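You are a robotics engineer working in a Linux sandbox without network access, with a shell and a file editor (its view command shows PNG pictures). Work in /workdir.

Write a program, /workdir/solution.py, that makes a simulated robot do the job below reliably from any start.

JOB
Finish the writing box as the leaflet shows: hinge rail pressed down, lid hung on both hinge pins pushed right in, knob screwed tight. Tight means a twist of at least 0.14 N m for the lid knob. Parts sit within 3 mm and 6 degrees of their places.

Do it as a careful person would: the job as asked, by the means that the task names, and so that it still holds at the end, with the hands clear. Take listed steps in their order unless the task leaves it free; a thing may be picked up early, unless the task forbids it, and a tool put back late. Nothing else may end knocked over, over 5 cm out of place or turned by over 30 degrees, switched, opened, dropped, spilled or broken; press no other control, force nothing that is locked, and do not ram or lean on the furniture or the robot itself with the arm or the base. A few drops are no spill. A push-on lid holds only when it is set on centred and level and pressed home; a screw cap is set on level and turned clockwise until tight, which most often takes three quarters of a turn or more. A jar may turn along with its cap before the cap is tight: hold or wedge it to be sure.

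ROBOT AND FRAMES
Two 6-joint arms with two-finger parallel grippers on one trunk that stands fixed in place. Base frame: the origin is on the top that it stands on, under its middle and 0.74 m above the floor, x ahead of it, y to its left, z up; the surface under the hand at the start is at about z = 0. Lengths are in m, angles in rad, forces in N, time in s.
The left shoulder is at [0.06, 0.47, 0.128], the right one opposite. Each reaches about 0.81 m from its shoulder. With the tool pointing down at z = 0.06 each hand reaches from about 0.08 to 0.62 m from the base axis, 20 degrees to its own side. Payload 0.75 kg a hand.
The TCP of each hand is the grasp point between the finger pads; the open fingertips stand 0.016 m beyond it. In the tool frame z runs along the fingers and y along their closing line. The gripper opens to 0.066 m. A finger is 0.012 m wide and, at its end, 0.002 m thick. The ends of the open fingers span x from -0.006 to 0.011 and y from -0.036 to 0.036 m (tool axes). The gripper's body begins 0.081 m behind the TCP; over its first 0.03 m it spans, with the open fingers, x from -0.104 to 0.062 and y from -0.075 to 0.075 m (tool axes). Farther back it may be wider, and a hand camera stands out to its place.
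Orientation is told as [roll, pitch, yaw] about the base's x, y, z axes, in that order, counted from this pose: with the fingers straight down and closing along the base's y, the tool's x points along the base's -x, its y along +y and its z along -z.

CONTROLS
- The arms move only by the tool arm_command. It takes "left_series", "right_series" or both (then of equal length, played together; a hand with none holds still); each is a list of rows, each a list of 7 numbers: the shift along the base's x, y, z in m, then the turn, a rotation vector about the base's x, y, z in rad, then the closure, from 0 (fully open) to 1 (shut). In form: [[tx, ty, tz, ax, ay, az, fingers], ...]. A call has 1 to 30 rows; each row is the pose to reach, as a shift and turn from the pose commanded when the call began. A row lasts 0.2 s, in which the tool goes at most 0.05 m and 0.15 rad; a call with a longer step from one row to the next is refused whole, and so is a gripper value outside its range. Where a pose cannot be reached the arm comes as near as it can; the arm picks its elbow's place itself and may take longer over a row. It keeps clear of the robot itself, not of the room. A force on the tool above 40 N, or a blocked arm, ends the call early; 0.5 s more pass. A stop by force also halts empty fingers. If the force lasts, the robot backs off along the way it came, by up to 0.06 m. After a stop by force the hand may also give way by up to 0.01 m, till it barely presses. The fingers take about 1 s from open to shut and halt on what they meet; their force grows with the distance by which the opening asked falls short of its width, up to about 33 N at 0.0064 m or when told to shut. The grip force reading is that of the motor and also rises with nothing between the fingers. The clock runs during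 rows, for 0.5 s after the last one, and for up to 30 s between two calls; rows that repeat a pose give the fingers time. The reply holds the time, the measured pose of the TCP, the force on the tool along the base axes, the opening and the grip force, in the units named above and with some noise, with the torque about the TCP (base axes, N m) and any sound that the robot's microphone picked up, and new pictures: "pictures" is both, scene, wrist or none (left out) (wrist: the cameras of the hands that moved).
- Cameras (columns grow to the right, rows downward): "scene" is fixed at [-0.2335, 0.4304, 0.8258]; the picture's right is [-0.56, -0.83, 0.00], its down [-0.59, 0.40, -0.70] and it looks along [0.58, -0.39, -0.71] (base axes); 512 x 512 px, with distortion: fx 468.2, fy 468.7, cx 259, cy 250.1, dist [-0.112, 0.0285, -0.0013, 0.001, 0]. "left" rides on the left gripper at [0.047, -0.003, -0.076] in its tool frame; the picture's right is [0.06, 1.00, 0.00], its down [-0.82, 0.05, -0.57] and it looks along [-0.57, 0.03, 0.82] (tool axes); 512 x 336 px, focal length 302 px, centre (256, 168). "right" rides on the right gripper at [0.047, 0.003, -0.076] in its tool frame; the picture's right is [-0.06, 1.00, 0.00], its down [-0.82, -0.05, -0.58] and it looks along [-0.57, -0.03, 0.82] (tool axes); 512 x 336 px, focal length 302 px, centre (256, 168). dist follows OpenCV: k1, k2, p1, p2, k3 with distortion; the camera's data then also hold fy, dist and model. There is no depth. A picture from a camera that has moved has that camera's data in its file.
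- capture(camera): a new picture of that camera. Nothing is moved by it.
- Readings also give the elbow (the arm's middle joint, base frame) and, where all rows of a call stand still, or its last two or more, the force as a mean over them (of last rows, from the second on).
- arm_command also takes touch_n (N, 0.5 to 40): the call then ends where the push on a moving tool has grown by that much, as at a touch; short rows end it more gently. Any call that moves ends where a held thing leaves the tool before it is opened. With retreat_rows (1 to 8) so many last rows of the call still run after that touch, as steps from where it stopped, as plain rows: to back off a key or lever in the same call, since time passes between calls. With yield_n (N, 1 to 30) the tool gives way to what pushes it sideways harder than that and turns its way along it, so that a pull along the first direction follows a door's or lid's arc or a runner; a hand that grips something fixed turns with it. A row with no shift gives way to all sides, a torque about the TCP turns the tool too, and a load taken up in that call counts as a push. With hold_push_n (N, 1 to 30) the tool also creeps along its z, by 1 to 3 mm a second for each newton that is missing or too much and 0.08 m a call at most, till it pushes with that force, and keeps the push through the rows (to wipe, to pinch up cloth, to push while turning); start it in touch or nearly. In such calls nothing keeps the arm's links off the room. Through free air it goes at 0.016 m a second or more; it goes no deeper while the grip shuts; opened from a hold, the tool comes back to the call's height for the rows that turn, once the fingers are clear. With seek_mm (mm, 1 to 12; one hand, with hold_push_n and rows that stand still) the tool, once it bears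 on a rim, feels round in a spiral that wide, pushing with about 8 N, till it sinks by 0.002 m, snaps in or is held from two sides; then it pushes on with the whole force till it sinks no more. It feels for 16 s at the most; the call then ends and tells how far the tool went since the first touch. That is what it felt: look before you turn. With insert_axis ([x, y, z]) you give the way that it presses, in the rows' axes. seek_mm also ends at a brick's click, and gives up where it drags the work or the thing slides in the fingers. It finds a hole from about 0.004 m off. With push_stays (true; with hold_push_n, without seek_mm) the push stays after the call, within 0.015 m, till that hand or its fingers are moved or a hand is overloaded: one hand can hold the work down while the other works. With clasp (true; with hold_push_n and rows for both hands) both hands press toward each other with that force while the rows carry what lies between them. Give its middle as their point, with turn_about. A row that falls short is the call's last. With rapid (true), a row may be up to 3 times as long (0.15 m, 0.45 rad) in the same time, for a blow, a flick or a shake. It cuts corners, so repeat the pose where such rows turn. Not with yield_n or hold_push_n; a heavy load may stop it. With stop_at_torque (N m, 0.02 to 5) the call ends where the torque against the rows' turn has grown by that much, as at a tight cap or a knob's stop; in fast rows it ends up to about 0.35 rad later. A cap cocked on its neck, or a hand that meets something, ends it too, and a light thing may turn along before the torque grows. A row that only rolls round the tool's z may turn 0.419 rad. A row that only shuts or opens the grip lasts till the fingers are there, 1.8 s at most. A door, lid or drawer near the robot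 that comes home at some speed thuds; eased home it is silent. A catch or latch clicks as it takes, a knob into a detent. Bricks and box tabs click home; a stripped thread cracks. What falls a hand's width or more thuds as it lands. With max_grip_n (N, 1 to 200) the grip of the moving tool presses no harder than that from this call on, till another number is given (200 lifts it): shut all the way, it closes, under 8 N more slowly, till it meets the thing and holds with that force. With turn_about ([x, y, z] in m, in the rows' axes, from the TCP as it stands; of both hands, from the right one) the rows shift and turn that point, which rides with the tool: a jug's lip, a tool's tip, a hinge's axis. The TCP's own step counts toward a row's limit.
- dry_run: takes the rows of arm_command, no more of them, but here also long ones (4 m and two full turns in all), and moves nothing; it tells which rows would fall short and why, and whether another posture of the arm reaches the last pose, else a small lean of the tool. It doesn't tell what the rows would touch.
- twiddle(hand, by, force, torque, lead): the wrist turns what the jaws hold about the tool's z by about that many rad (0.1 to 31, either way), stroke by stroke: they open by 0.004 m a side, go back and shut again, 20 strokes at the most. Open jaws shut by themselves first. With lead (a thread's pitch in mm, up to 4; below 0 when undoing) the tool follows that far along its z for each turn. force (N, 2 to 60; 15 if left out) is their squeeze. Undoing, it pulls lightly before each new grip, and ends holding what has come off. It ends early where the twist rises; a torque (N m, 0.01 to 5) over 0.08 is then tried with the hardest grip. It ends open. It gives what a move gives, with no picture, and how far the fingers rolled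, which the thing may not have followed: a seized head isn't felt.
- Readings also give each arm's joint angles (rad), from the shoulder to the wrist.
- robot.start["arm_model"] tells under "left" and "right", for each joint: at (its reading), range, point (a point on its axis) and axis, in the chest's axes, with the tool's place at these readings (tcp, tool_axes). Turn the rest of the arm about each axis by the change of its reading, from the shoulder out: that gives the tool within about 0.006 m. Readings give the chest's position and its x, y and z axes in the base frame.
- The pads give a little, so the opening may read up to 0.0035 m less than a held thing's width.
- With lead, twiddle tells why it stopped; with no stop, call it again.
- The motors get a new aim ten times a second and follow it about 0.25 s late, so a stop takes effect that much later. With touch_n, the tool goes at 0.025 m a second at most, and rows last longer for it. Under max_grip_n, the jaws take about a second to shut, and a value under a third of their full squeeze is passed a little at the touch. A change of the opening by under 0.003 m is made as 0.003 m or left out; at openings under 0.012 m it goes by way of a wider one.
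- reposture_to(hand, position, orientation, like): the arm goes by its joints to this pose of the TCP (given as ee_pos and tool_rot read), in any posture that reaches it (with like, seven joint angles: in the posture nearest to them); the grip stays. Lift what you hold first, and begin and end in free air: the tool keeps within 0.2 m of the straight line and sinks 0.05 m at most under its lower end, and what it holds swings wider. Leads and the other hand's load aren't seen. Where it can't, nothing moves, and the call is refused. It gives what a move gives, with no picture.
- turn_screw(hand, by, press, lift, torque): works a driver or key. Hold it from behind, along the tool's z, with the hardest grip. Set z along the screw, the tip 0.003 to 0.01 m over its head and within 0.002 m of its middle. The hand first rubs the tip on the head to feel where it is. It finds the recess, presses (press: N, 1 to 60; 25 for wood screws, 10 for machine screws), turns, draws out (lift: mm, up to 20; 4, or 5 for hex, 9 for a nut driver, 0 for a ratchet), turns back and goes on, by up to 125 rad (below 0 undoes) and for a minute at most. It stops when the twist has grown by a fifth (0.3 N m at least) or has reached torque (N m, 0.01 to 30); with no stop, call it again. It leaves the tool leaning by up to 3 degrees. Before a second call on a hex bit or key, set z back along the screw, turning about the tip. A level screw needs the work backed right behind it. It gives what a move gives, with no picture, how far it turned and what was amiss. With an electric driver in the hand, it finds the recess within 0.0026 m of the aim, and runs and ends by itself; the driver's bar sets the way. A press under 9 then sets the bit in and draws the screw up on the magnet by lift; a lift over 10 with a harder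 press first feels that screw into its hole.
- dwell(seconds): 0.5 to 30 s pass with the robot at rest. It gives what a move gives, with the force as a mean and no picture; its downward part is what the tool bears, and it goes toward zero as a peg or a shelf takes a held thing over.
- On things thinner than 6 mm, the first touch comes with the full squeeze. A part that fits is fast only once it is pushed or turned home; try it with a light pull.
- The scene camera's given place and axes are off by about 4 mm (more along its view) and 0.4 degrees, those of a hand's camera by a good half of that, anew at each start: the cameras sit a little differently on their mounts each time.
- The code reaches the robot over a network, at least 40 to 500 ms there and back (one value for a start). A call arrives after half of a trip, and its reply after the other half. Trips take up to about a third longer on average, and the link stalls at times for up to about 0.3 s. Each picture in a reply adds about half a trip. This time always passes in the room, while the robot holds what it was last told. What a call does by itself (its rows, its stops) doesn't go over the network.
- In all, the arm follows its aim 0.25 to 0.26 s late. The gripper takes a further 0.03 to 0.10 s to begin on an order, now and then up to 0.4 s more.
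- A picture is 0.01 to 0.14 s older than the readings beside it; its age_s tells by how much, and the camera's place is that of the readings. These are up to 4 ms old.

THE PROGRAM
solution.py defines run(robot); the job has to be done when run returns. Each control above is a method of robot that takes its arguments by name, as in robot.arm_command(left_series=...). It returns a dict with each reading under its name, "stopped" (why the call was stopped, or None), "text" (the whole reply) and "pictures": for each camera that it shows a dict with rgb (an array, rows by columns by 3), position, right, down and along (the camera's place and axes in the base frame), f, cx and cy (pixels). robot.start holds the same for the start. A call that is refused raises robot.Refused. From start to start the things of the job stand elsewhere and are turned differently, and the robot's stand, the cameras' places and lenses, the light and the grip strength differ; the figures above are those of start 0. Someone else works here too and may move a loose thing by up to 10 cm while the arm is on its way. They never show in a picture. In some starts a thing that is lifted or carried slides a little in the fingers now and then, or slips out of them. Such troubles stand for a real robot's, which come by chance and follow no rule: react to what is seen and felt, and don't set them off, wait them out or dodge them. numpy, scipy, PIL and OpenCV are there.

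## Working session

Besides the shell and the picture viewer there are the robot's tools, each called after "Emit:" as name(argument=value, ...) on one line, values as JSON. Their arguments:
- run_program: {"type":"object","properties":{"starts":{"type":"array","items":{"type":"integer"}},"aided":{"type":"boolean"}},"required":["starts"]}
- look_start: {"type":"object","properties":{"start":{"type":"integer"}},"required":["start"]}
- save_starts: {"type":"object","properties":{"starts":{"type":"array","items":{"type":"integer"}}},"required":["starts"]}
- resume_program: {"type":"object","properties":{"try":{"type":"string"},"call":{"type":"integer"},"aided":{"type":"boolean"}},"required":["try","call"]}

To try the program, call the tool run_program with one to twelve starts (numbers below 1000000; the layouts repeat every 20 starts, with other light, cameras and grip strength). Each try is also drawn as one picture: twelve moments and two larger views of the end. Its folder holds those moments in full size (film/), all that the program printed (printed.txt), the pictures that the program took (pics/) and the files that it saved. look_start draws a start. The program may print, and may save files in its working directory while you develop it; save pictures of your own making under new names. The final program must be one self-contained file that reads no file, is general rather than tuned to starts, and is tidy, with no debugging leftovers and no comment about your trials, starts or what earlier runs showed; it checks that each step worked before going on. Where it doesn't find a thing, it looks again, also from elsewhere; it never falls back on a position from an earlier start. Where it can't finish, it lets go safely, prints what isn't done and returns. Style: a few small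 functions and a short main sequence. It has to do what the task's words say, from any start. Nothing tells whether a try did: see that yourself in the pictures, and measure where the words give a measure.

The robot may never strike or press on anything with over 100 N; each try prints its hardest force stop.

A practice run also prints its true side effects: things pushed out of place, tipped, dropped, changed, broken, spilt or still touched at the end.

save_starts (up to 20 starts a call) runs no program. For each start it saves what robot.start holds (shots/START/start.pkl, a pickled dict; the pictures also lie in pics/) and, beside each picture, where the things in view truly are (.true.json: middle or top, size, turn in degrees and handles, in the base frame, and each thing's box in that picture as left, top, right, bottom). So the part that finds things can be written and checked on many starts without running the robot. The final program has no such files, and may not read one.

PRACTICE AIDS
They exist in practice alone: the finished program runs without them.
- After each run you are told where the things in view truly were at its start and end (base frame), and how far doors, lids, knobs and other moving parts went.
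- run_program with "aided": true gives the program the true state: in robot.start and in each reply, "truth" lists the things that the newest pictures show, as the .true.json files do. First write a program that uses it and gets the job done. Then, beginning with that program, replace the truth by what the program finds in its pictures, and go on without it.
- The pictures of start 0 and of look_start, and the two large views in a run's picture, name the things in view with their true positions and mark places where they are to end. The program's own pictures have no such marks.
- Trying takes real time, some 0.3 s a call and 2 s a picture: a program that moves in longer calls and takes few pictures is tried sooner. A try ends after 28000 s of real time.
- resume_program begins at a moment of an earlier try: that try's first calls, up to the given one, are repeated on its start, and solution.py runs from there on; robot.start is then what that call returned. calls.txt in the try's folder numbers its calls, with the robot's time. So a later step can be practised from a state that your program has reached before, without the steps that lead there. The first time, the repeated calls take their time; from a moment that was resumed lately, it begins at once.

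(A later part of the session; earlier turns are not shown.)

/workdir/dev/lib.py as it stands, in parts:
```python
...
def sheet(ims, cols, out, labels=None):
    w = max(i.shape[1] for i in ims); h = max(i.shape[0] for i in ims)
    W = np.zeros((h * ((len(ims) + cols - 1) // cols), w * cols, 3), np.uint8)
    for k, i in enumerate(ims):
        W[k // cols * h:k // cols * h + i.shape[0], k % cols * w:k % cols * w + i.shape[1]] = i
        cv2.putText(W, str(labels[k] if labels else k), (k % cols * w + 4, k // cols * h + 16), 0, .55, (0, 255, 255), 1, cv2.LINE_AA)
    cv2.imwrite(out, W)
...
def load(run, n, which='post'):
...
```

```bash
cd /workdir && cat src/40_arm* && cat dev/debug.py dev/common.py
```

```text
# ---------------------------------------------------------------- the arms

DOWN = np.diag([-1.0, 1, -1, 1])
JOINTS = [0, 1, 3, 4, 5, 6]
WIDE = 66.0
STIFFNESS = np.array([110, 330, 330, 50, 130, 30]) * 1000.0  # N mm for each rad


class Trouble(Exception):
    """A step did not go as it should."""


def camera_pose(picture):
    placed = shift(*np.array(picture["position"]) * 1000)
    placed[:3, :3] = Rotation.from_matrix(np.array([picture[axis] for axis in ("right", "down", "along")]).T).as_matrix()
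    return placed


def line(start, end, pace):
    """Poses from start to end, pace millimetres (or as many times 3 mrad) apart."""
    step = between(start, end)
    count = int(np.ceil(max(np.linalg.norm(step[:3]), np.linalg.norm(step[3:]) / 0.003, 1e-6) / pace))
    return [moved(start, step * k / count) for k in range(1, count + 1)]


class Arm:
    """One arm with its hand, its camera, and what has been learnt about its joints."""

    def __init__(self, cell, side):
        self.cell, self.side = cell, side
        start = cell.robot.start
        model, chest = start["arm_model"][side], np.array(start["chest position"])
        self.zero, self.limits = np.array(model["at"])[JOINTS], np.array(model["range"])[JOINTS]
        self.pivots, self.axes = (np.array(model["point"])[JOINTS] + chest) * 1000, unit(np.array(model["axis"])[JOINTS])
        self.tool = shift(*(model["tcp"] + chest) * 1000)
        self.tool[:3, :3] = Rotation.from_matrix(np.array(model["tool_axes"]).T).as_matrix()
        self.bias = np.zeros(6)  # true joint angles less the read ones
        self.drag = np.array([(0, play) for play in (4, 11, 6, 3, 3, 2.5)]) / 1000  # each joint's sag and play
        self.drag_cov = np.tile(np.diag([0.006, 0.003]) ** 2, (6, 1, 1))
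        self.hand = Frame(side + " hand", None, np.eye(4), hand_shape(), spread(10, 3.5))
        self.fingers = [Frame("finger", self.hand, np.eye(4), finger_shape(k)) for k in SIDES]
        self.joints, self.closure = self.zero, 0.0
        self.read(start)
        self.aim = self.reading
        self.camera = Frame(side, self.hand, inv(self.reading) @ camera_pose(start["pictures"][side]), cov=spread(2, 0.2))

    def forward(self, joints):
        """The tool's pose and its Jacobian."""
        placed, pivots, axes = np.eye(4), [], []
        turns = Rotation.from_rotvec(self.axes * (joints - self.zero)[:, None]).as_matrix()
        for pivot, axis, turn in zip(self.pivots, self.axes, turns):
            pivots.append(apply(placed, pivot))
            axes.append(placed[:3, :3] @ axis)
            placed = placed @ np.block([[turn, (pivot - turn @ pivot)[:, None]], [0, 0, 0, 1]])
        placed = placed @ self.tool
        return placed, np.c_[np.cross(axes, placed[:3, 3] - pivots), axes].T

    def inverse(self, target, joints):
        for _ in range(30):
            placed, jacobian = self.forward(joints)
            step = np.linalg.solve(jacobian, between(placed, target))
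            joints = joints + step / max(1, np.abs(step).max() / 0.3)
            if np.abs(step).max() < 1e-4:
                break
        return joints

    def read(self, reply):
        """Takes in a reply's readings; the farther the joints went, the less sure the hand's true pose."""
        value = {key[len(self.side) + 1:]: np.array(item) for key, item in reply.items() if key.startswith(self.side + "_")}
        self.reading = shift(*value["ee_pos"] * 1000) @ pose(turn=Rotation.from_euler("xyz", value["tool_rot"]).as_rotvec()) @ DOWN
        joints = self.inverse(self.reading, value["joint angles"][JOINTS])
        travel, self.joints = np.linalg.norm(joints - self.joints), joints
        self.hand.pose = self.forward(joints + self.bias)[0]
        self.hand.cov = self.hand.cov + spread(5, 1.5) * min(travel, 1.0) ** 1.5 + spread(0.15, 0.05)
        self.drag_cov += np.diag([0.005 ** 2, 0.001 ** 2]) * min(travel, 1.0) + np.diag([0.0004, 0.0001]) ** 2
        self.opening, self.force = 1000 * float(value["opening"]), value.get("mean force", value["ft_force"])
        for finger, k in zip(self.fingers, SIDES):
            finger.pose = shift(y=k * self.opening / 2)

    def rebias(self):
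        """Keeps the hand's fitted pose as an error of the joints."""
        self.bias = self.inverse(self.hand.pose, self.joints + self.bias) - self.joints

    def send(self, aims, **options):
        """Commands some poses (as the readings give them) in turn; returns why the arm stopped, if it did."""
        for first in range(0, len(aims), 30):
            rows = [np.r_[between(self.aim, aim) / (1000, 1000, 1000, 1, 1, 1), self.closure].tolist() for aim in aims[first:first + 30]]
            reply = self.cell.call("arm_command", **{self.side + "_series": rows}, **options)
            self.aim = self.reading if reply["stopped"] else aims[first:first + 30][-1]
            if reply["stopped"]:
                return reply["stopped"]
            if "out of reach" in reply["text"]:
                self.aim = self.forward(self.joints - self.drag[:, 0])[0]
                return "out of reach"

    def glide(self, *waypoints, pace=30, free=True):
        """Takes the hand through the waypoints on straight lines, each joint's aim leading it by its friction."""
        path, last = [self.joints], self.hand.pose
        for waypoint in waypoints:
            for placed in line(last, waypoint, pace):
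                path.append(self.inverse(placed, path[-1] + self.bias) - self.bias)
            last = waypoint
        sag, play = self.drag.T
        ways = np.clip(np.diff(path, axis=0) / 0.0005, -1, 1)
        aims = [path[0] + ways[0] * play, *(path[1:] + ways * play)] + [path[-1] + ways[-1] * play] * 2 + [path[-1]]
        aims = [self.forward(aim - sag)[0] for aim in aims]
        stopped = self.send(line(self.aim, aims[0], 40) + aims[1:])
        if stopped:
            raise Trouble(f"the {self.side} arm stopped: {stopped}")
        if free:
            self.learn(ways[-1], self.joints - path[-1])

    def learn(self, ways, errors):
        """Updates each joint's sag and play from how far it came to rest from its goal."""
        for j, (way, error) in enumerate(zip(ways, errors)):
            if abs(way) > 0.9:
                row = np.array([1, -way])
                gain = self.drag_cov[j] @ row / (row @ self.drag_cov[j] @ row + 0.002 ** 2)
                self.drag[j] += gain * error
                self.drag_cov[j] -= np.outer(gain, row @ self.drag_cov[j])
        self.drag[:, 1] = np.clip(self.drag[:, 1], 0.001, 0.04)

    def go(self, *waypoints, within=3.0, pace=30, points=((0, 0, 0), (60, 0, 0), (0, 60, 0))):
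        """Glides, then corrects until some points of the hand rest within so many millimetres of their goal."""
        self.glide(*waypoints, pace=pace)
        for attempt in range(12):
            errors = (apply(self.hand.pose, points) - apply(waypoints[-1], points)) * (1, 1, 0.7)
            if np.linalg.norm(errors, axis=1).max() < within * (1 + attempt / 15):
                break
            self.glide(waypoints[-1], pace=pace)

    def push(self, force, point=(0, 0, 0), rows=4):
        """Leans on what the hand touches, with a force (N, base axes) at one of its points."""
        placed, jacobian = self.forward(self.joints + self.bias)
        bend = jacobian.T @ np.r_[force, np.cross(placed[:3, :3] @ point, force)] / STIFFNESS
        sag, play = self.drag.T
        aim = self.forward(self.joints + bend + np.clip(bend / 0.002, -1, 1) * play - sag)[0]
        return self.send(line(self.aim, aim, 4) + [aim] * rows)

    def relax(self):
        """Stops leaning on anything."""
        self.send(line(self.aim, self.forward(self.joints - self.drag[:, 0])[0], 8))

    def grip(self, opening, **options):
        self.closure = 1 - opening / WIDE
        self.send([self.aim] * 3, **options)


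# ================================================================ development only
import pickle, time, os, sys
np.set_printoptions(precision=2, suppress=True, linewidth=200)
LOG = open("log.txt", "w", buffering=1)
NLOOK = [0]
def log(*a): print(*a, file=LOG)
def deg(e): return np.r_[e[:3], e[3:] / DEG]
def overlay(view, bodies, sc=2, wanted=None):
    im = cv2.resize((255 * (np.clip(view.rgb[..., ::-1], 0, 255) / 255) ** 0.8).astype(np.uint8), None, fx=sc, fy=sc, interpolation=cv2.INTER_CUBIC)
    e = Edges(view, bodies, wanted or bodies, gap=4.0)
    if len(e.pixels):
        e.measure(3)
        ok = np.minimum(2 * match(e.place, e.strength, np.zeros(len(e.place)), 1.0).max(1), 1) > 0.5
        for p, g in zip(e.pixels, ok):
            cv2.circle(im, tuple(int(v) for v in np.round(((p + .5) * sc - .5) * 16)), 14, (0, 255, 0) if g else (255, 0, 255), -1, cv2.LINE_AA, 4)
    return im
_look = Cell.look
def look(self, arms, parts=(), *a, **k):
    before = [arm.hand.pose for arm in arms]; pb = [p.pose for p in parts]
    t0 = time.time(); prior = snapshot(self)
    tally = _look(self, arms, parts, *a, **k)
    n = NLOOK[0] = NLOOK[0] + 1
    log(f"look {n} call {self.calls} t {time.time() - t0:.1f}")
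    for arm, b, v in zip(arms, before, self.views):
        log("   ", arm.side, "moved", deg(between(b, arm.hand.pose)), "sd", deg(np.sqrt(np.diag(arm.hand.cov))), " ".join(f"{body.name}:{c[0]:.0f}/{c[1]:.0f}" for (view, body), c in tally.items() if view is v))
    for p, b in zip(parts, pb):
        log("   ", p.name, "moved", deg(six(inv(b) @ p.pose)), "sd", deg(np.sqrt(np.diag(p.cov))), "at", deg(six(inv(self.board.pose) @ p.world())))
    pickle.dump(dict(prior=prior, post=snapshot(self), arms=[a.side for a in arms], free=[frames_of(self).index(p) for p in parts], views=[v.saved for v in self.views]), open(f"L{n:03d}.pkl", "wb"))
    cv2.imwrite(f"L{n:03d}.jpg", np.vstack([overlay(v, self.bodies()) for v in self.views]), [1, 88])
    return tally
Cell.look = look
_call = Cell.call
def call(self, control, **arguments):
    self.calls = getattr(self, "calls", 0) + 1
    reply = self.reply = _call(self, control, **arguments)
    if reply.get("stopped"): log("   STOP call", self.calls, reply["stopped"])
    for l in reply["text"].split("\n"):
        if not l.startswith(("left_", "right_", "clock", "chest", "left joints", "right joints")) and l.strip() and "picture" not in l: log("   text call", self.calls, l[:300])
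    return reply
Cell.call = call
_view = Cell.view
_init = View.__init__
def init(self, frame, picture):
    _init(self, frame, picture)
    self.saved = dict({k: v for k, v in picture.items() if k != "rgb"}, name=frame.name, jpg=cv2.imencode(".jpg", picture["rgb"][..., ::-1], [1, 98, cv2.IMWRITE_JPEG_SAMPLING_FACTOR, cv2.IMWRITE_JPEG_SAMPLING_FACTOR_444])[1])
View.__init__ = init
def snapshot(cell):
    fr = frames_of(cell)
    return dict(frames=[(f.pose, f.cov, fr.index(f.parent) if f.parent else None) for f in fr], parts=[fr.index(p) for p in cell.parts], openings=[a.opening for a in cell.arms])
def view(self, camera):
    self.calls = getattr(self, "calls", 0) + 1
    return _view(self, camera)
Cell.view = view
def checkpoint(cell, name):
    robot, cell.robot = cell.robot, None
    views, cell.views, cell.reply = getattr(cell, "views", None), None, None
    pickle.dump(pack(cell), open(f"cp_{name}.pkl", "wb")); cell.robot = robot; cell.views = views
    log("checkpoint", name, "call", cell.calls); print("checkpoint", name, "call", cell.calls)
def frames_of(cell): return [cell.board, cell.box, cell.scene] + cell.all_parts + [f for a in cell.arms for f in (a.hand, a.camera)]
def pack(cell):
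    fr = frames_of(cell)
    return dict(frames=[(f.pose, f.cov, fr.index(f.parent) if f.parent else None) for f in fr], parts=[fr.index(p) for p in cell.parts], calls=cell.calls,
                arms=[{k: v for k, v in vars(a).items() if isinstance(v, (np.ndarray, float, int))} for a in cell.arms], start=START[0], n=NLOOK[0])
START = [None]
def restore(robot, path):
    d = pickle.load(open(path, "rb")); now = robot.start
    class Proxy:
        start = d["start"]
        def __getattr__(s, k): return getattr(robot, k)
    START[0] = d["start"]; NLOOK[0] = d["n"]
    cell = Cell(Proxy()); fr = frames_of(cell)
    for a, v in zip(cell.arms, d["arms"]): vars(a).update(v); a.read(now)
    for f, (p, c, parent) in zip(fr, d["frames"]): f.pose, f.cov, f.parent = p, c, None if parent is None else fr[parent]
    cell.parts = [fr[i] for i in d["parts"]]; cell.calls = d["calls"]
    return cell
def truth_parts(cell, robot):
    T = {t["name"]: t for t in robot.start["truth"]}
    o = np.array(T["box partition"]["centre"]) * 1000 - [-65, 290, 39]
    if "box lid" in T:
        t = T["box lid"]; cell.lid.pose = shift(*(np.array(t["centre"]) * 1000 - o)) @ spin("z", t["yaw"] + 90) @ shift(45, 0, -1.7); cell.parts.append(cell.lid)
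    if "lid knob" in T:
        t = T["lid knob"]; cell.knob.pose = shift(*(np.array(t["centre"]) * 1000 - o - [0, 0, 12])); cell.parts.append(cell.knob)
def begin(robot):
    START[0] = robot.start
    cell = Cell(robot)
    find_board(cell, View(cell.scene, robot.start["pictures"]["scene"])); truth_parts(cell, robot)
    B = cell.board.pose
    for arm, k in zip(cell.arms, (1, -1)):
        arm.go(B @ hand_at((-100, 220 * k, 230), -25 * k, -10), pace=45, within=10)
        m = arm.camera.pose
        cell.look([arm], rounds=4)
        calibrate_camera(arm); log("mount", deg(six(inv(m) @ arm.camera.pose)), deg(np.sqrt(np.diag(arm.camera.cov))))
        arm.hand.cov = spread(3, 1)
        cell.look([arm])
    return cell
def state(cell, arm, tag, part=None):
    B = inv(cell.board.pose)
    log(tag, "hand", deg(six(B @ arm.hand.pose @ DOWN)), "F", arm.force, "open", round(arm.opening, 1), *(("part", deg(six(B @ part.world()))) if part else ()))
def pick(cell, arm, part, grasp, opening=WIDE, heights=(60, 25)):
    for h in heights:
        arm.go(shift(z=h) @ part.world() @ grasp)
        part.cov = spread((3, 3, 0.5), (0.3, 0.3, 2)); cell.look([arm], [part])
    if opening < WIDE: arm.grip(opening)
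    arm.go(part.world() @ grasp, within=1.2, pace=12); state(cell, arm, "at grasp")
    arm.grip(0); state(cell, arm, "gripped")
    part.attach(arm.hand); log("in hand", deg(six(inv(part.pose) @ inv(grasp))))
def align(cell, arm, part, target, others, within=0.4, tries=3, points=((0, 0, 0),)):
    for i in range(tries):
        arm.go(cell.board.pose @ target @ inv(part.pose), within=within if i else 2, pace=15, points=apply(part.pose, points))
        part.cov = spread(1, 1); cell.look([arm] + others, [part])
        err = apply(inv(cell.board.pose) @ part.world(), points) - apply(target, points); log("align err", err.ravel())
        if np.abs(err[:, :2]).max() < within: break
```

```bash
cd /workdir && for f in e3 e4 e5 e6 e8 e10 e11; do echo "#### $f"; cat dev/$f.py; done; cat dev/lib.py
```

```text
#### e3
def run(robot):
    cell = begin(robot); B = cell.board.pose; L, R = cell.arms; P = cell.partition
    R.go(B @ eye_at((-45, 30, 65), 90, 30, 260), pace=45); cell.look([R])
    pick(cell, L, P, hand_at((-25, 0, 34)), 30)
    L.glide(shift(z=70) @ L.hand.pose, pace=15); state(cell, L, "lifted")
    seat = shift(-45, 30, 22); ends = ((-51, 0, 0), (51, 0, 0))
    align(cell, L, P, shift(z=60) @ seat, [R], 2, 1, ends)
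    align(cell, L, P, shift(z=46) @ seat, [R], 0.35, 4, ends)
    checkpoint(cell, "p")
    for z in (42, 39, 35, 28, 20, 12, 5, 0, -3, -6):
        T = B @ shift(z=z) @ seat @ inv(P.pose)
        L.glide(T, pace=3, free=False); state(cell, L, f"z {z}", P)
        if L.hand.pose[2, 3] - T[2, 3] > 4: break
    P.cov = spread(1, 1); cell.look([L, R], [P])
    L.push((0, 0, -20)); state(cell, L, "push", P); L.relax(); state(cell, L, "relax", P)
    L.grip(30); P.attach(cell.board); L.go(shift(z=60) @ L.hand.pose); L.grip(WIDE)
    P.cov = spread(3, 2); cell.look([L, R], [P])
    checkpoint(cell, "p_done")
#### e4
def run(robot):
    cell = restore(robot, "/workdir/runs/013_start1/cp_p_done.pkl"); B = cell.board.pose; L, R = cell.arms; P = cell.rail
    L.go(B @ eye_at((-10, 70, 70), -90, 35, 230), pace=45); cell.look([L])
    pick(cell, R, P, hand_at((18.5, 0, 17), 90, 25), 52)
    R.glide(shift(z=70) @ R.hand.pose, pace=15); state(cell, R, "lifted")
    seat = shift(-21.8, 0, 65); ends = ((19.6, -89, 0), (19.6, 89, 0))
    align(cell, R, P, shift(z=30) @ seat, [L], 2, 1, ends)
    align(cell, R, P, shift(z=11) @ seat, [L], 0.35, 4, ends)
    checkpoint(cell, "r")
    for z in (8, 6, 4, 2, 0, -2, -4):
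        T = B @ shift(z=z) @ seat @ inv(P.pose)
        R.glide(T, pace=3, free=False); state(cell, R, f"z {z}", P)
        if R.hand.pose[2, 3] - T[2, 3] > 3: break
    P.cov = spread(1, 1); cell.look([L, R], [P])
    for f in (10, 20, 30):
        R.push((0, 0, -f)); state(cell, R, "push", P)
    R.relax(); state(cell, R, "relax", P)
    P.cov = spread(1, 1); cell.look([L, R], [P])
    R.grip(52); P.attach(cell.board); R.go(shift(z=40) @ R.hand.pose); R.grip(WIDE)
    P.cov = spread(3, 2); cell.look([L, R], [P])
    checkpoint(cell, "r_done")
#### e5
def run(robot):
    cell = restore(robot, "/workdir/runs/014_start1/cp_r_done.pkl"); B = cell.board.pose; L, R = cell.arms; P = cell.lid
    cell.rail.pose = shift(-21.8, 0, 65)
    L.go(B @ eye_at((-30, 70, 75), -90, 40, 230), pace=45); cell.look([L])
    seat = shift(-21.8, 0, 65); ends = ((0, -70, 0), (0, 70, 0))
    for attempt in range(3):
        pick(cell, R, P, hand_at((-49.4, 0, 16), 60, 12) @ shift(-2.5, 0, -10), 24)
        try:
            R.glide(shift(z=80) @ R.hand.pose, pace=15); state(cell, R, "lifted")
            align(cell, R, P, shift(-11, 0, 40) @ seat, [L], 2, 1, ends)
            break
        except Trouble as e:
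            print(e); R.grip(WIDE); P.attach(cell.board); P.pose[2, 3] = 35.2; P.cov = spread((12, 12, 3), (2, 2, 4)); cell.look([R, L], [P], rounds=4)
    align(cell, R, P, shift(-11, 0, 4) @ seat, [L], 0.5, 4, ends)
    checkpoint(cell, "l")
    for x, z in ((-11, 1), (-11, -1), (-7, -1), (-3, -1), (0, -1), (2, -1), (3, -1)):
        T = B @ shift(x, 0, z) @ seat @ inv(P.pose)
        R.glide(T, pace=3, free=False); state(cell, R, f"x {x} z {z}", P)
    P.cov = spread(1, 1); cell.look([L, R], [P])
    R.relax(); state(cell, R, "relax", P)
    R.grip(24); P.attach(cell.board); R.go(shift(z=50) @ R.hand.pose); R.grip(WIDE)
    P.cov = spread(2, 1); cell.look([L, R], [P])
    checkpoint(cell, "l_done")
    print(R.limits, [k for k in robot.start if not k.startswith(("left", "right"))])
#### e6
PAD = shift(-2.5, 0, -10)
def run(robot):
    cell = restore(robot, "/workdir/runs/017_start1/cp_l_done.pkl"); B = cell.board.pose; L, R = cell.arms; P = cell.pins[0]
    P.pose = shift(30.4, 216.4, 33.3); cell.pins[1].pose = shift(90.2, 171.6, 33.3) @ spin("z", 180)
    R.go(B @ eye_at((-22, 115, 80), 45, 33, 190), pace=45); cell.look([R])
    pick(cell, L, P, hand_at((0, 7.5, 0), -90, 28) @ PAD, 26)
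    L.glide(shift(z=60) @ L.hand.pose, pace=15); state(cell, L, "lifted")
    seat = shift(-21.8, 94.7, 79.5); ends = ((0, -49, 0), (0, -20, 0))
    align(cell, L, P, shift(0, 70, 0) @ seat, [R], 2, 1, ends)
    align(cell, L, P, shift(0, 52, 0) @ seat, [R], 0.6, 4, ends)
    checkpoint(cell, "pin")
    for y in (45, 41, 37, 33, 29, 25, 21, 17, 13, 10, 7, 4, 2, 0, -2):
        T = B @ shift(0, y, 0) @ seat @ inv(P.pose)
        L.glide(T, pace=3, free=False); state(cell, L, f"y {y}", P)
        if L.hand.pose[1, 3] - T[1, 3] > 3: break
    P.cov = spread(1, 2); cell.look([L, R], [P])
    checkpoint(cell, "pin2")
    for f in (4, 8):
        L.push((0, -f, 0), (2.5, 0, 10)); state(cell, L, "push", P)
        P.cov = spread(1, 2); cell.look([L, R], [P])
    L.relax(); state(cell, L, "relax", P)
#### e8
def tips(xyz, yaw, lean):
    """lowest corner of the finger tips at the height of xyz, their middle over it"""
    return shift(z=5 * abs(np.sin(lean * DEG))) @ hand_at(xyz, yaw, lean) @ shift(-3.1, 0, -15.6)
def run(robot):
    cell = restore(robot, "/workdir/runs/020_start1/cp_pin2.pkl"); B = cell.board.pose; L, R = cell.arms; P = cell.pins[0]
    L.relax(); L.grip(26); P.attach(cell.board); L.go(shift(0, 20, 50) @ L.hand.pose); L.grip(WIDE)
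    P = cell.pins[1]
    R.go(B @ eye_at((-22, 0, 80), 55, 25, 290), pace=45); cell.look([R])
    pick(cell, L, P, tips((0, 7, -4.6), 90, 15), 26)
    L.glide(shift(z=80) @ L.hand.pose, pace=15); state(cell, L, "lifted")
    lay = shift(-21.8, -12, 78.9) @ spin("z", 180) @ spin("x", 3.3); ends = ((0, -49, 0), (0, 6, 0))
    align(cell, L, P, shift(z=30) @ lay, [R], 2, 1, ends)
    align(cell, L, P, shift(z=4) @ lay, [R], 0.6, 2, ends)
    L.glide(B @ shift(z=-0.7) @ lay @ inv(P.pose), pace=3, free=False); state(cell, L, "down", P)
    L.grip(24); P.attach(cell.board); L.go(shift(z=50) @ L.hand.pose, pace=15); L.grip(WIDE)
    P.cov = spread(2, 3); cell.look([L, R], [P])
    checkpoint(cell, "laid")
    L.go(B @ eye_at((-22, 0, 80), -55, 25, 290), pace=45); cell.look([L])
    level = P.world() @ spin("x", -3.3)
    pick(cell, R, P, spin("x", -3.3) @ tips((0, 6, -4.6), -90, 22), 26)
    R.glide(shift(z=30) @ R.hand.pose, pace=15); state(cell, R, "lifted")
    seat = shift(-21.8, -94.7, 79.5) @ spin("z", 180); ends = ((0, -49, 0), (0, -20, 0))
    align(cell, R, P, shift(0, -70, 30) @ seat, [L], 2, 1, ends)
    checkpoint(cell, "held")
    L.go(B @ eye_at((-22, -115, 80), -55, 28, 230), pace=45); cell.look([L])
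    align(cell, R, P, shift(0, -52, 0) @ seat, [L], 0.6, 4, ends)
    for y in (45, 37, 29, 21, 13, 8, 4):
        T = B @ shift(0, -y, 0) @ seat @ inv(P.pose)
        R.glide(T, pace=3, free=False); state(cell, R, f"y {y}", P)
        if T[1, 3] - R.hand.pose[1, 3] > 3: break
    R.relax(); R.grip(26); P.attach(cell.board); R.go(shift(0, -25, 10) @ R.hand.pose); R.grip(WIDE)
    P.cov = spread(2, 1); cell.look([L, R], [P])
    checkpoint(cell, "in")
#### e10
def run(robot):
    cell = restore(robot, "/workdir/runs/023_start1/cp_before.pkl"); B = cell.board.pose; L, R = cell.arms
    KNOCK = np.array([-5.5, 0, 5.3])
    def at(P, gap): return P.world() @ hand_at((0, 14.6 + gap, 0), -90, 22) @ shift(*-KNOCK)
    for P, k in zip(cell.pins, (1, -1)): P.pose = shift(-21.8, 94.7 * k, 79.5) @ spin("z", 90 - 90 * k)
    for arm, P in zip(cell.arms, cell.pins):
        for gap in (6, 2, 0, -2, -4):
            arm.glide(at(P, gap), pace=3, free=False); log(gap, arm.side, "point", apply(inv(B) @ arm.hand.pose, KNOCK), "F", arm.force)
        arm.go(shift(z=20) @ at(P, 20)); arm.grip(WIDE)
    P = cell.knob
    R.go(cell.box.world() @ eye_at((-71, 0, 85), 70, 20, 270), pace=45); cell.look([R])
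    L.go(shift(z=70) @ L.hand.pose)
    P.pose = shift(*P.pose[:3, 3]) @ spin("z", -50)
    pick(cell, L, P, hand_at((0, 0, 22)), 44)
    L.glide(shift(z=100) @ L.hand.pose, pace=15); state(cell, L, "lifted")
    seat = cell.box.pose @ shift(-71.2, 0, 74) @ spin("z", -70); ends = ((0, 0, 0), (0, 0, 24))
    align(cell, L, P, shift(z=35) @ seat, [R], 2, 1, ends)
    align(cell, L, P, shift(z=14) @ seat, [R], 0.4, 4, ends)
    checkpoint(cell, "k")
    for z in (10, 8, 6, 4):
        T = B @ shift(z=z) @ seat @ inv(P.pose)
        L.glide(T, pace=3, free=False); state(cell, L, f"z {z}", P)
        if L.hand.pose[2, 3] - T[2, 3] > 2: break
    P.cov = spread(1, 1); cell.look([L, R], [P])
    checkpoint(cell, "k2")
    for i in range(3):
        r = cell.call("twiddle", hand="left", by=31, force=15, torque=0.2, lead=0.7); state(cell, L, "twiddled", P); print(r["text"][:400])
        P.attach(cell.box); P.cov = spread((1, 1, 4), 2); cell.look([L, R], [P])
        if "twist" in r["text"]: break
#### e11
def tips(xyz, yaw, lean):
    return shift(z=5 * abs(np.sin(lean * DEG))) @ hand_at(xyz, yaw, lean) @ shift(-3.1, 0, -15.6)
def run(robot):
    cell = restore(robot, "/workdir/runs/024_start1/cp_k.pkl"); B = cell.board.pose; L, R = cell.arms
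    P = cell.knob; P.cov = spread(1, 1); cell.look([L, R], [P])
    seat = cell.box.pose @ shift(-71.2, 0, 74) @ spin("z", -70)
    for z in (9, 6, 4, 2, 0, -2):
        T = B @ shift(z=z) @ seat @ inv(P.pose)
        L.glide(T, pace=3, free=False); state(cell, L, f"z {z}", P)
    P.cov = spread(1, 1); cell.look([L, R], [P])
    L.relax(); L.grip(44); P.attach(cell.box); L.go(P.world() @ hand_at((0, 0, 22)), within=0.7, pace=5)
    for i in range(4):
        r = cell.call("twiddle", hand="left", by=31, force=15, torque=0.2, lead=0.7); state(cell, L, "twiddled", P); log(r["clock"], L.joints)
        P.cov = spread((1, 1, 2), 1); cell.look([L, R], [P])
        if r["stopped"]: break
    L.aim = L.reading; L.closure = 0
    L.go(shift(z=70) @ L.hand.pose)
    checkpoint(cell, "k_done")
    P = cell.rest
    L.go(B @ hand_at((0, 200, 170), -90, 10), pace=45)
    R.go(cell.box.world() @ eye_at((2, 0, 80), 55, 22, 270), pace=45); cell.look([R])
    pick(cell, L, P, tips((0, 0, 1.5), -90, 20), 40)
    L.glide(shift(z=90) @ L.hand.pose, pace=15); state(cell, L, "lifted")
    seat = cell.rail.pose @ shift(23.4, 0, 9); seat = cell.box.pose @ seat; ends = ((0, -26, 0), (0, 26, 0))
    align(cell, L, P, shift(z=35) @ seat, [R], 2, 1, ends)
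    align(cell, L, P, shift(z=10) @ seat, [R], 0.4, 4, ends)
    for z in (6, 4, 2, 0, -2, -4, -6, -8, -10):
        T = B @ shift(z=z) @ seat @ inv(P.pose)
        L.glide(T, pace=3, free=False); state(cell, L, f"z {z}", P)
        if "heard" in cell.reply["text"]: break
    P.cov = spread(1, 1); cell.look([L, R], [P])
    L.relax(); L.grip(40); P.attach(cell.box); L.go(shift(z=50) @ L.hand.pose); L.grip(WIDE)
    P.cov = spread(1, 1); cell.look([L, R], [P])
    checkpoint(cell, "all")
    K = cell.knob; K.pose = cell.lid.pose @ shift(-49.4, 0, 9) @ spin("z", -70)
    L.go(K.world() @ hand_at((0, 0, 70))); cell.look([L]); L.go(K.world() @ hand_at((0, 0, 22)), within=0.7); L.grip(0)
    for i in range(40):
        L.send([L.aim @ spin("z", 2.5)] * 3); r = cell.reply
        log(i, "j6", round(L.joints[5] / DEG, 1), "torque", r["left_wrist_torque"])
        if "heard" in r["text"]: break
    L.grip(WIDE)
import glob, json, pickle, os, sys, time
for f in sorted(glob.glob('/workdir/src/[0-8]*.py')): exec(open(f).read())
np.set_printoptions(precision=2, suppress=True, linewidth=200)
DOWN = np.diag([-1., 1, -1, 1])
def reading(d, h):
    T = np.eye(4); T[:3, :3] = Rotation.from_euler('xyz', d[h + '_tool_rot']).as_matrix() @ DOWN[:3, :3]; T[:3, 3] = np.array(d[h + '_ee_pos']) * 1000
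    return T
def campose(c):
    T = np.eye(4); T[:3, :3] = Rotation.from_matrix(np.array([c['right'], c['down'], c['along']]).T).as_matrix(); T[:3, 3] = np.array(c['position']) * 1000
    return T
def overlay(view, bodies, sc=2, wanted=None, all_edges=False, crop=None, gamma=1.0):
    im = cv2.resize((255 * (np.clip(view.rgb[..., ::-1], 0, 255) / 255) ** gamma).astype(np.uint8), None, fx=sc, fy=sc, interpolation=cv2.INTER_CUBIC)
    e = Edges(view, bodies, wanted or bodies, gap=2.0 if sc > 2 else 3.0)
    if len(e.pixels):
        e.measure(3)
        ok = np.minimum(2 * match(e.place, e.strength, np.zeros(len(e.place)), 1.0).max(1), 1) > 0.5
        for p, g in zip(e.pixels, ok):
            cv2.circle(im, tuple(int(v) for v in np.round(((p + .5) * sc - .5) * 16)), 12, (0, 255, 0) if g else (255, 0, 255), -1, cv2.LINE_AA, 4)
    if crop: im = im[int(crop[1] * sc):int(crop[3] * sc), int(crop[0] * sc):int(crop[2] * sc)]
    return im
def sheet(ims, cols, out, labels=None):
    w = max(i.shape[1] for i in ims); h = max(i.shape[0] for i in ims)
    W = np.zeros((h * ((len(ims) + cols - 1) // cols), w * cols, 3), np.uint8)
    for k, i in enumerate(ims):
        W[k // cols * h:k // cols * h + i.shape[0], k % cols * w:k % cols * w + i.shape[1]] = i
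        cv2.putText(W, str(labels[k] if labels else k), (k % cols * w + 4, k // cols * h + 16), 0, .55, (0, 255, 255), 1, cv2.LINE_AA)
    cv2.imwrite(out, W)
def ortho(v, z, xr, yr, sc=4, gamma=0.8, step=10, placed=np.eye(4), axes='xyz'):
    """picture: right = first range's... rows = x, columns = y"""
    xs = np.arange(xr[0], xr[1], 1 / sc); ys = np.arange(yr[0], yr[1], 1 / sc)
    X, Y = np.meshgrid(xs, ys, indexing='ij'); P = np.zeros(X.shape + (3,))
    for a, val in zip(axes, (X, Y, z)): P[..., 'xyz'.index(a)] = val
    px = v.pixels(P, placed); im = v.sample(px) * v.inside(px, 0)[..., None]
    im = np.ascontiguousarray((255 * (np.clip(im[..., ::-1], 0, 255) / 255) ** gamma).astype(np.uint8))
    for x in range(int(np.ceil(xr[0] / step)) * step, xr[1], step):
        for y in range(int(np.ceil(yr[0] / step)) * step, yr[1], step):
            cv2.circle(im, (int((y - yr[0]) * sc), int((x - xr[0]) * sc)), 1, (0, 255, 0), -1)
        cv2.putText(im, str(x), (0, int((x - xr[0]) * sc) + 4), 0, .38, (255, 255, 0))
    for y in range(int(np.ceil(yr[0] / step)) * step, yr[1], step):
        cv2.putText(im, str(y), (int((y - yr[0]) * sc) - 10, im.shape[0] - 4), 0, .38, (255, 255, 0))
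    return im
def frames_of(cell): return [cell.board, cell.box, cell.scene] + cell.all_parts + [f for a in cell.arms for f in (a.hand, a.camera)]
class Fake:
    start = pickle.load(open('/workdir/shots/1/start.pkl', 'rb'))
def load(run, n, which='post'):
    d = pickle.load(open(glob.glob(f'/workdir/runs/{run:03d}_*/L{n:03d}.pkl')[0] if isinstance(run, int) else f'{run}/L{n:03d}.pkl', 'rb')); s = d[which]
    cell = Cell(Fake); fr = frames_of(cell)
    for f, (p, c, parent) in zip(fr, s['frames']): f.pose, f.cov, f.parent = p, c, None if parent is None else fr[parent]
    cell.parts = [fr[i] for i in s['parts']]
    for a, o in zip(cell.arms, s['openings']):
        a.opening = o
        for finger, k in zip(a.fingers, SIDES): finger.pose = shift(y=k * o / 2)
    cams = dict(left=cell.left.camera, right=cell.right.camera, scene=cell.scene)
    views = [View(cams[v['name']], dict(v, rgb=cv2.imdecode(v['jpg'], 1)[..., ::-1])) for v in d['views']]
    return cell, views, [getattr(cell, a).hand for a in d['arms']] + [fr[i] for i in d['free']]
def deg(e): return np.r_[e[:3], e[3:] / DEG]
def load_cp(path):
    d = pickle.load(open(path, "rb"))
    class F: start = d["start"]
    cell = Cell(F); fr = frames_of(cell)
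    for a, v in zip(cell.arms, d["arms"]): vars(a).update(v)
    for f, (p, c, parent) in zip(fr, d["frames"]): f.pose, f.cov, f.parent = p, c, None if parent is None else fr[parent]
    cell.parts = [fr[i] for i in d["parts"]]
    return cell
```

View /workdir/start0/pics/000_scene.png

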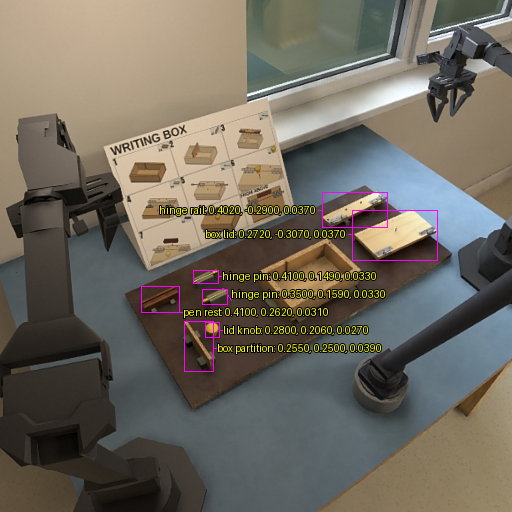

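```bash
cd /workdir && ls runs/025_start1 | head -50; ls runs/025_start1/film; cat runs/025_start1/log.txt | cut -c1-220 | tail -50; ls pics
```

```text
L062.jpg
L062.pkl
L063.jpg
L063.pkl
L064.jpg
L064.pkl
L065.jpg
L065.pkl
L066.jpg
L066.pkl
L067.jpg
L067.pkl
L068.jpg
L068.pkl
L069.jpg
L069.pkl
L070.jpg
L070.pkl
L071.jpg
L071.pkl
L072.jpg
L072.pkl
L073.jpg
L073.pkl
L074.jpg
L074.pkl
L075.jpg
L075.pkl
L076.jpg
L076.pkl
L077.jpg
L077.pkl
calls.txt
cp_all.pkl
cp_k_done.pkl
film
film.png
log.txt
pics
printed.txt
solution.py
00_520s.png
01_547s.png
02_577s.png
03_607s.png
04_639s.png
05_675s.png
06_840s.png
07_885s.png
08_932s.png
09_984s.png
10_1037s.png
11_1055s.png
    left moved [-0.32  0.58  0.29 -0.12 -0.05  0.07] sd [0.14 0.06 0.11 0.04 0.03 0.03] board:120/131 hinge rail:55/89 right pin:12/12 pen rest:176/197 lid:34/34 knob:17/35
    right moved [-0.24  0.61  0.13 -0.   -0.01 -0.06] sd [0.08 0.09 0.11 0.04 0.03 0.03] board:185/208 box:112/126 hinge rail:99/118 left pin:11/11 right pin:24/26 pen rest:63/82 lid:228/274 knob:39/42
    pen rest moved [ 0.05 -0.31 -0.1  -0.08 -0.13 -0.15] sd [0.12 0.17 0.13 0.22 0.51 0.07] at [ 2.86 -0.67 73.72 -0.92 -0.64 -0.13]
look 76 call 451 t 1.8
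    left moved [ 0.46  0.87 -0.19  0.19  0.31  0.05] sd [0.07 0.08 0.09 0.04 0.02 0.03] board:388/397 hinge rail:152/180 right pin:19/19 pen rest:115/120 lid:97/107 knob:52/65
    right moved [-0.11  0.19 -0.02  0.02  0.01 -0.03] sd [0.07 0.09 0.1  0.04 0.03 0.03] board:218/245 box:111/124 hinge rail:114/126 left pin:11/11 right pin:21/25 pen rest:86/112 lid:231/279 knob:36/41
    pen rest moved [-0.14  0.22 -0.    0.43  0.73 -0.08] sd [0.15 0.12 0.13 0.22 0.55 0.13] at [ 2.88 -0.82 73.94 -0.72 -0.02 -0.24]
checkpoint all call 451
look 77 call 453 t 0.9
    left moved [ 0.12  1.1   1.75 -0.18 -0.13  0.22] sd [0.05 0.07 0.08 0.04 0.02 0.02] board:365/372 hinge rail:201/209 right pin:19/19 pen rest:194/195 lid:159/212 knob:42/65
0 j6 -3.5 torque [0.17, -0.03, 0.25]
1 j6 -6.0 torque [0.19, -0.05, 0.28]
2 j6 -7.4 torque [0.06, -0.09, 0.43]
3 j6 -10.3 torque [0.15, 0.01, 0.39]
4 j6 -12.6 torque [-0.07, 0.08, 0.42]
5 j6 -15.0 torque [0.16, -0.02, 0.46]
6 j6 -17.2 torque [-0.13, 0.0, 0.52]
7 j6 -19.2 torque [0.01, 0.04, 0.63]
8 j6 -21.2 torque [0.05, 0.09, 0.7]
9 j6 -24.3 torque [-0.07, 0.0, 0.6]
10 j6 -27.9 torque [0.14, -0.03, 0.49]
11 j6 -30.4 torque [0.08, 0.07, 0.51]
12 j6 -32.9 torque [-0.13, -0.03, 0.43]
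13 j6 -35.7 torque [0.09, -0.08, 0.37]
14 j6 -37.8 torque [-0.01, 0.05, 0.49]
15 j6 -39.8 torque [-0.04, 0.05, 0.52]
16 j6 -41.6 torque [-0.1, 0.02, 0.62]
17 j6 -44.2 torque [-0.01, 0.02, 0.7]
18 j6 -47.4 torque [-0.07, 0.03, 0.51]
19 j6 -50.3 torque [-0.03, 0.07, 0.5]
20 j6 -53.6 torque [-0.08, 0.03, 0.46]
21 j6 -56.0 torque [-0.1, 0.01, 0.43]
22 j6 -58.8 torque [0.01, -0.02, 0.38]
23 j6 -60.7 torque [-0.09, 0.07, 0.47]
24 j6 -63.1 torque [0.09, -0.04, 0.54]
25 j6 -64.7 torque [-0.1, 0.04, 0.68]
26 j6 -67.2 torque [0.06, -0.01, 0.66]
27 j6 -70.3 torque [-0.08, 0.06, 0.55]
28 j6 -73.6 torque [0.03, -0.02, 0.51]
29 j6 -76.3 torque [-0.02, -0.05, 0.46]
30 j6 -78.9 torque [0.04, -0.05, 0.42]
31 j6 -81.8 torque [0.07, 0.02, 0.34]
32 j6 -83.8 torque [0.04, -0.06, 0.49]
33 j6 -86.0 torque [-0.02, -0.05, 0.55]
34 j6 -87.6 torque [0.07, -0.03, 0.6]
35 j6 -89.7 torque [-0.02, 0.04, 0.69]
36 j6 -93.4 torque [0.08, -0.03, 0.53]
37 j6 -96.1 torque [0.02, -0.02, 0.49]
38 j6 -98.9 torque [0.16, 0.02, 0.45]
39 j6 -102.5 torque [0.14, 0.04, 0.28]
o.png
```

```bash
cd /workdir && cat > /tmp/m.py <<'E'
import sys; sys.path.insert(0,'dev')
from lib import *
ims=[]
for s in range(20):
    im=cv2.imread(f'shots/{s}/pics/000_scene.png') if os.path.exists(f'shots/{s}/pics/000_scene.png') else cv2.imread(glob.glob(f'shots/{s}/pics/*scene.png')[0])
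    ims.append(im[90:450,90:512])
    T=json.load(open(glob.glob(f'shots/{s}/pics/*scene*.true.json')[0]))['things']
    T={t['name']:t for t in T}
    o=np.array(T["box partition"]["centre"]) * 1000 - [-65, 290, 39] if 'box partition' in T else None
    st=pickle.load(open(f'shots/{s}/start.pkl','rb'))
    print(s,o, {k:(np.round(np.array(T[k]['centre'])*1000-o).tolist(),T[k].get('yaw'),T[k].get('tilt')) for k in ('box lid','lid knob') if k in T}, np.round(st['left_ee_pos'],2),np.round(st['right_ee_pos'],2), st['chest position'])
print(T)
sheet(ims,4,'pics/o.png')
E
python3 /tmp/m.py
```

```text
0 [320. -40.   0.] {'box lid': ([-48.0, -267.0, 37.0], 86.0, 0), 'lid knob': ([-40.0, 246.0, 27.0], -20.0, 0)} [0.31 0.39 0.34] [ 0.41 -0.57  0.23] [0.0, 0.0002, 0.1281]
1 [320.  10.   0.] {'box lid': ([-46.0, -250.0, 37.0], -90.0, 0), 'lid knob': ([-47.0, 251.0, 27.0], -175.0, 0)} [0.29 0.35 0.37] [ 0.4  -0.47  0.2 ] [0.0002, 0.0, 0.128]
2 [320. -40.   0.] {'box lid': ([-80.0, -314.0, 35.0], 41.0, 11), 'lid knob': ([-34.0, 150.0, 27.0], 60.0, 0)} [0.35 0.37 0.27] [ 0.29 -0.02  0.24] [0.0003, 0.0001, 0.128]
3 [320. -40.   0.] {'box lid': ([-46.0, -250.0, 37.0], -90.0, 0), 'lid knob': ([-66.0, 132.0, 27.0], -146.0, 0)} [0.29 0.36 0.36] [ 0.4  -0.59  0.22] [0.0001, 0.0002, 0.1279]
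4 [320. -40.   0.] {'box lid': ([-40.0, -261.0, 37.0], 103.0, 0), 'lid knob': ([-14.0, 248.0, 27.0], 58.0, 0)} [0.28 0.31 0.34] [ 0.4  -0.47  0.2 ] [0.0, -0.0, 0.128]
5 [270.  10.   0.] {'box lid': ([-46.0, -250.0, 37.0], -90.0, 0), 'lid knob': ([-75.0, 123.0, 27.0], -90.0, 0)} [0.38 0.43 0.24] [ 0.4  -0.47  0.2 ] [-0.0, -0.0001, 0.128]
6 [370. -40.   0.] {'box lid': ([-46.0, -250.0, 37.0], -90.0, 0), 'lid knob': ([-23.0, 184.0, 27.0], 45.0, 0)} [0.33 0.37 0.29] [ 0.29 -0.02  0.24] [-0.0002, 0.0001, 0.128]
7 [370.  10.   0.] {'box lid': ([-58.0, -325.0, 29.0], -171.0, 19), 'lid knob': ([-81.0, 225.0, 27.0], -144.0, 0)} [0.32 0.35 0.28] [ 0.4  -0.47  0.2 ] [-0.0001, -0.0001, 0.128]
8 [320. -40.   0.] {'box lid': ([-46.0, -250.0, 37.0], -90.0, 0), 'lid knob': ([-12.0, 248.0, 27.0], -34.0, 0)} [0.33 0.41 0.28] [ 0.4  -0.47  0.2 ] [0.0, 0.0, 0.128]
9 [370.  60.   0.] {'box lid': ([-46.0, -250.0, 37.0], -90.0, 0), 'lid knob': ([-56.0, 156.0, 27.0], -21.0, 0)} [0.28 0.35 0.3 ] [ 0.4  -0.47  0.2 ] [0.0001, -0.0002, 0.1279]
10 [370.  60.   0.] {'box lid': ([-62.0, -259.0, 37.0], -71.0, 0), 'lid knob': ([-16.0, 176.0, 27.0], -31.0, 0)} [0.3  0.44 0.36] [ 0.4  -0.47  0.2 ] [-0.0001, -0.0, 0.128]
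11 [370. -40.   0.] {'box lid': ([-65.0, -316.0, 36.0], 18.0, 3), 'lid knob': ([-49.0, 125.0, 27.0], 171.0, 0)} [0.39 0.31 0.24] [ 0.4  -0.47  0.2 ] [-0.0001, -0.0, 0.1278]
12 [320. -40.   0.] {'box lid': ([-51.0, -265.0, 37.0], 91.0, 0), 'lid knob': ([-18.0, 135.0, 27.0], -108.0, 0)} [0.35 0.39 0.24] [ 0.4  -0.47  0.2 ] [0.0002, -0.0001, 0.128]
13 [320. -40.   0.] {'box lid': ([-46.0, -250.0, 37.0], -90.0, 0), 'lid knob': ([-34.0, 232.0, 27.0], 155.0, 0)} [0.34 0.34 0.29] [ 0.4  -0.47  0.2 ] [0.0, -0.0, 0.128]
14 [370. -40.   0.] {'box lid': ([-46.0, -250.0, 37.0], -90.0, 0), 'lid knob': ([-49.0, 148.0, 27.0], -44.0, 0)} [0.3  0.29 0.31] [ 0.4  -0.47  0.2 ] [0.0002, -0.0001, 0.128]
15 [370.  60.   0.] {'box lid': ([-46.0, -250.0, 37.0], -90.0, 0), 'lid knob': ([-16.0, 250.0, 27.0], 103.0, 0)} [0.32 0.38 0.27] [ 0.4  -0.47  0.2 ] [-0.0002, -0.0002, 0.1281]
16 [370. -40.   0.] {'box lid': ([-82.0, -331.0, 33.0], 19.0, 8), 'lid knob': ([-37.0, 207.0, 27.0], -77.0, 0)} [0.3  0.29 0.34] [ 0.4  -0.47  0.2 ] [0.0, 0.0, 0.128]
17 [270.  10.   0.] {'box lid': ([-59.0, -332.0, 35.0], -71.0, 3), 'lid knob': ([-49.0, 221.0, 27.0], 78.0, 0)} [0.4  0.42 0.28] [ 0.4  -0.47  0.2 ] [-0.0001, -0.0, 0.128]
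18 [370.  10.   0.] {'box lid': ([-58.0, -236.0, 30.0], -174.0, 15), 'lid knob': ([-11.0, 213.0, 27.0], -11.0, 0)} [0.34 0.45 0.31] [ 0.4  -0.47  0.2 ] [0.0001, -0.0, 0.1282]
19 [370.  10.   0.] {'box lid': ([-19.0, -291.0, 37.0], 93.0, 3), 'lid knob': ([-39.0, 245.0, 27.0], 174.0, 0)} [0.27 0.42 0.29] [ 0.4  -0.47  0.2 ] [-0.0001, -0.0002, 0.1281]
{'box partition': {'name': 'box partition', 'centre': [0.305, 0.3, 0.039], 'size': [0.006, 0.103, 0.042], 'yaw': -90.0, 'tilt': 0, 'foot_top_z': [0.018, 0.06], 'box': [167, 223, 203, 250]}, 'box lid': {'name': 'box lid', 'centre': [0.351, -0.281, 0.037], 'size': [0.19, 0.099, 0.037], 'yaw': 93.0, 'tilt': 3, 'foot_top_z': [0.015, 0.059], 'box': [333, 360, 391, 406]}, 'pen rest': {'name': 'pen rest', 'centre': [0.46, 0.312, 0.031], 'size': [0.08, 0.02, 0.015], 'yaw': -90.0, 'tilt': 0, 'foot_top_z': [0.023, 0.038], 'box': [221, 208, 243, 228]}, 'hinge pin': {'name': 'hinge pin', 'centre': [0.46, 0.199, 0.033], 'size': [0.01, 0.01, 0.064], 'yaw': 180.0, 'tilt': 90, 'foot_top_z': [0.028, 0.039], 'box': [248, 231, 262, 244]}, 'hinge rail': {'name': 'hinge rail', 'centre': [0.452, -0.24, 0.037], 'size': [0.19, 0.041, 0.019], 'yaw': -90.0, 'tilt': 0, 'foot_top_z': [0.027, 0.046], 'box': [338, 307, 401, 367]}, 'lid knob': {'name': 'lid knob', 'centre': [0.331, 0.255, 0.027], 'size': [0.026, 0.026, 0.024], 'yaw': 174.0, 'tilt': 0, 'foot_top_z': [0.015, 0.039], 'box': [197, 240, 208, 251]}}
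```

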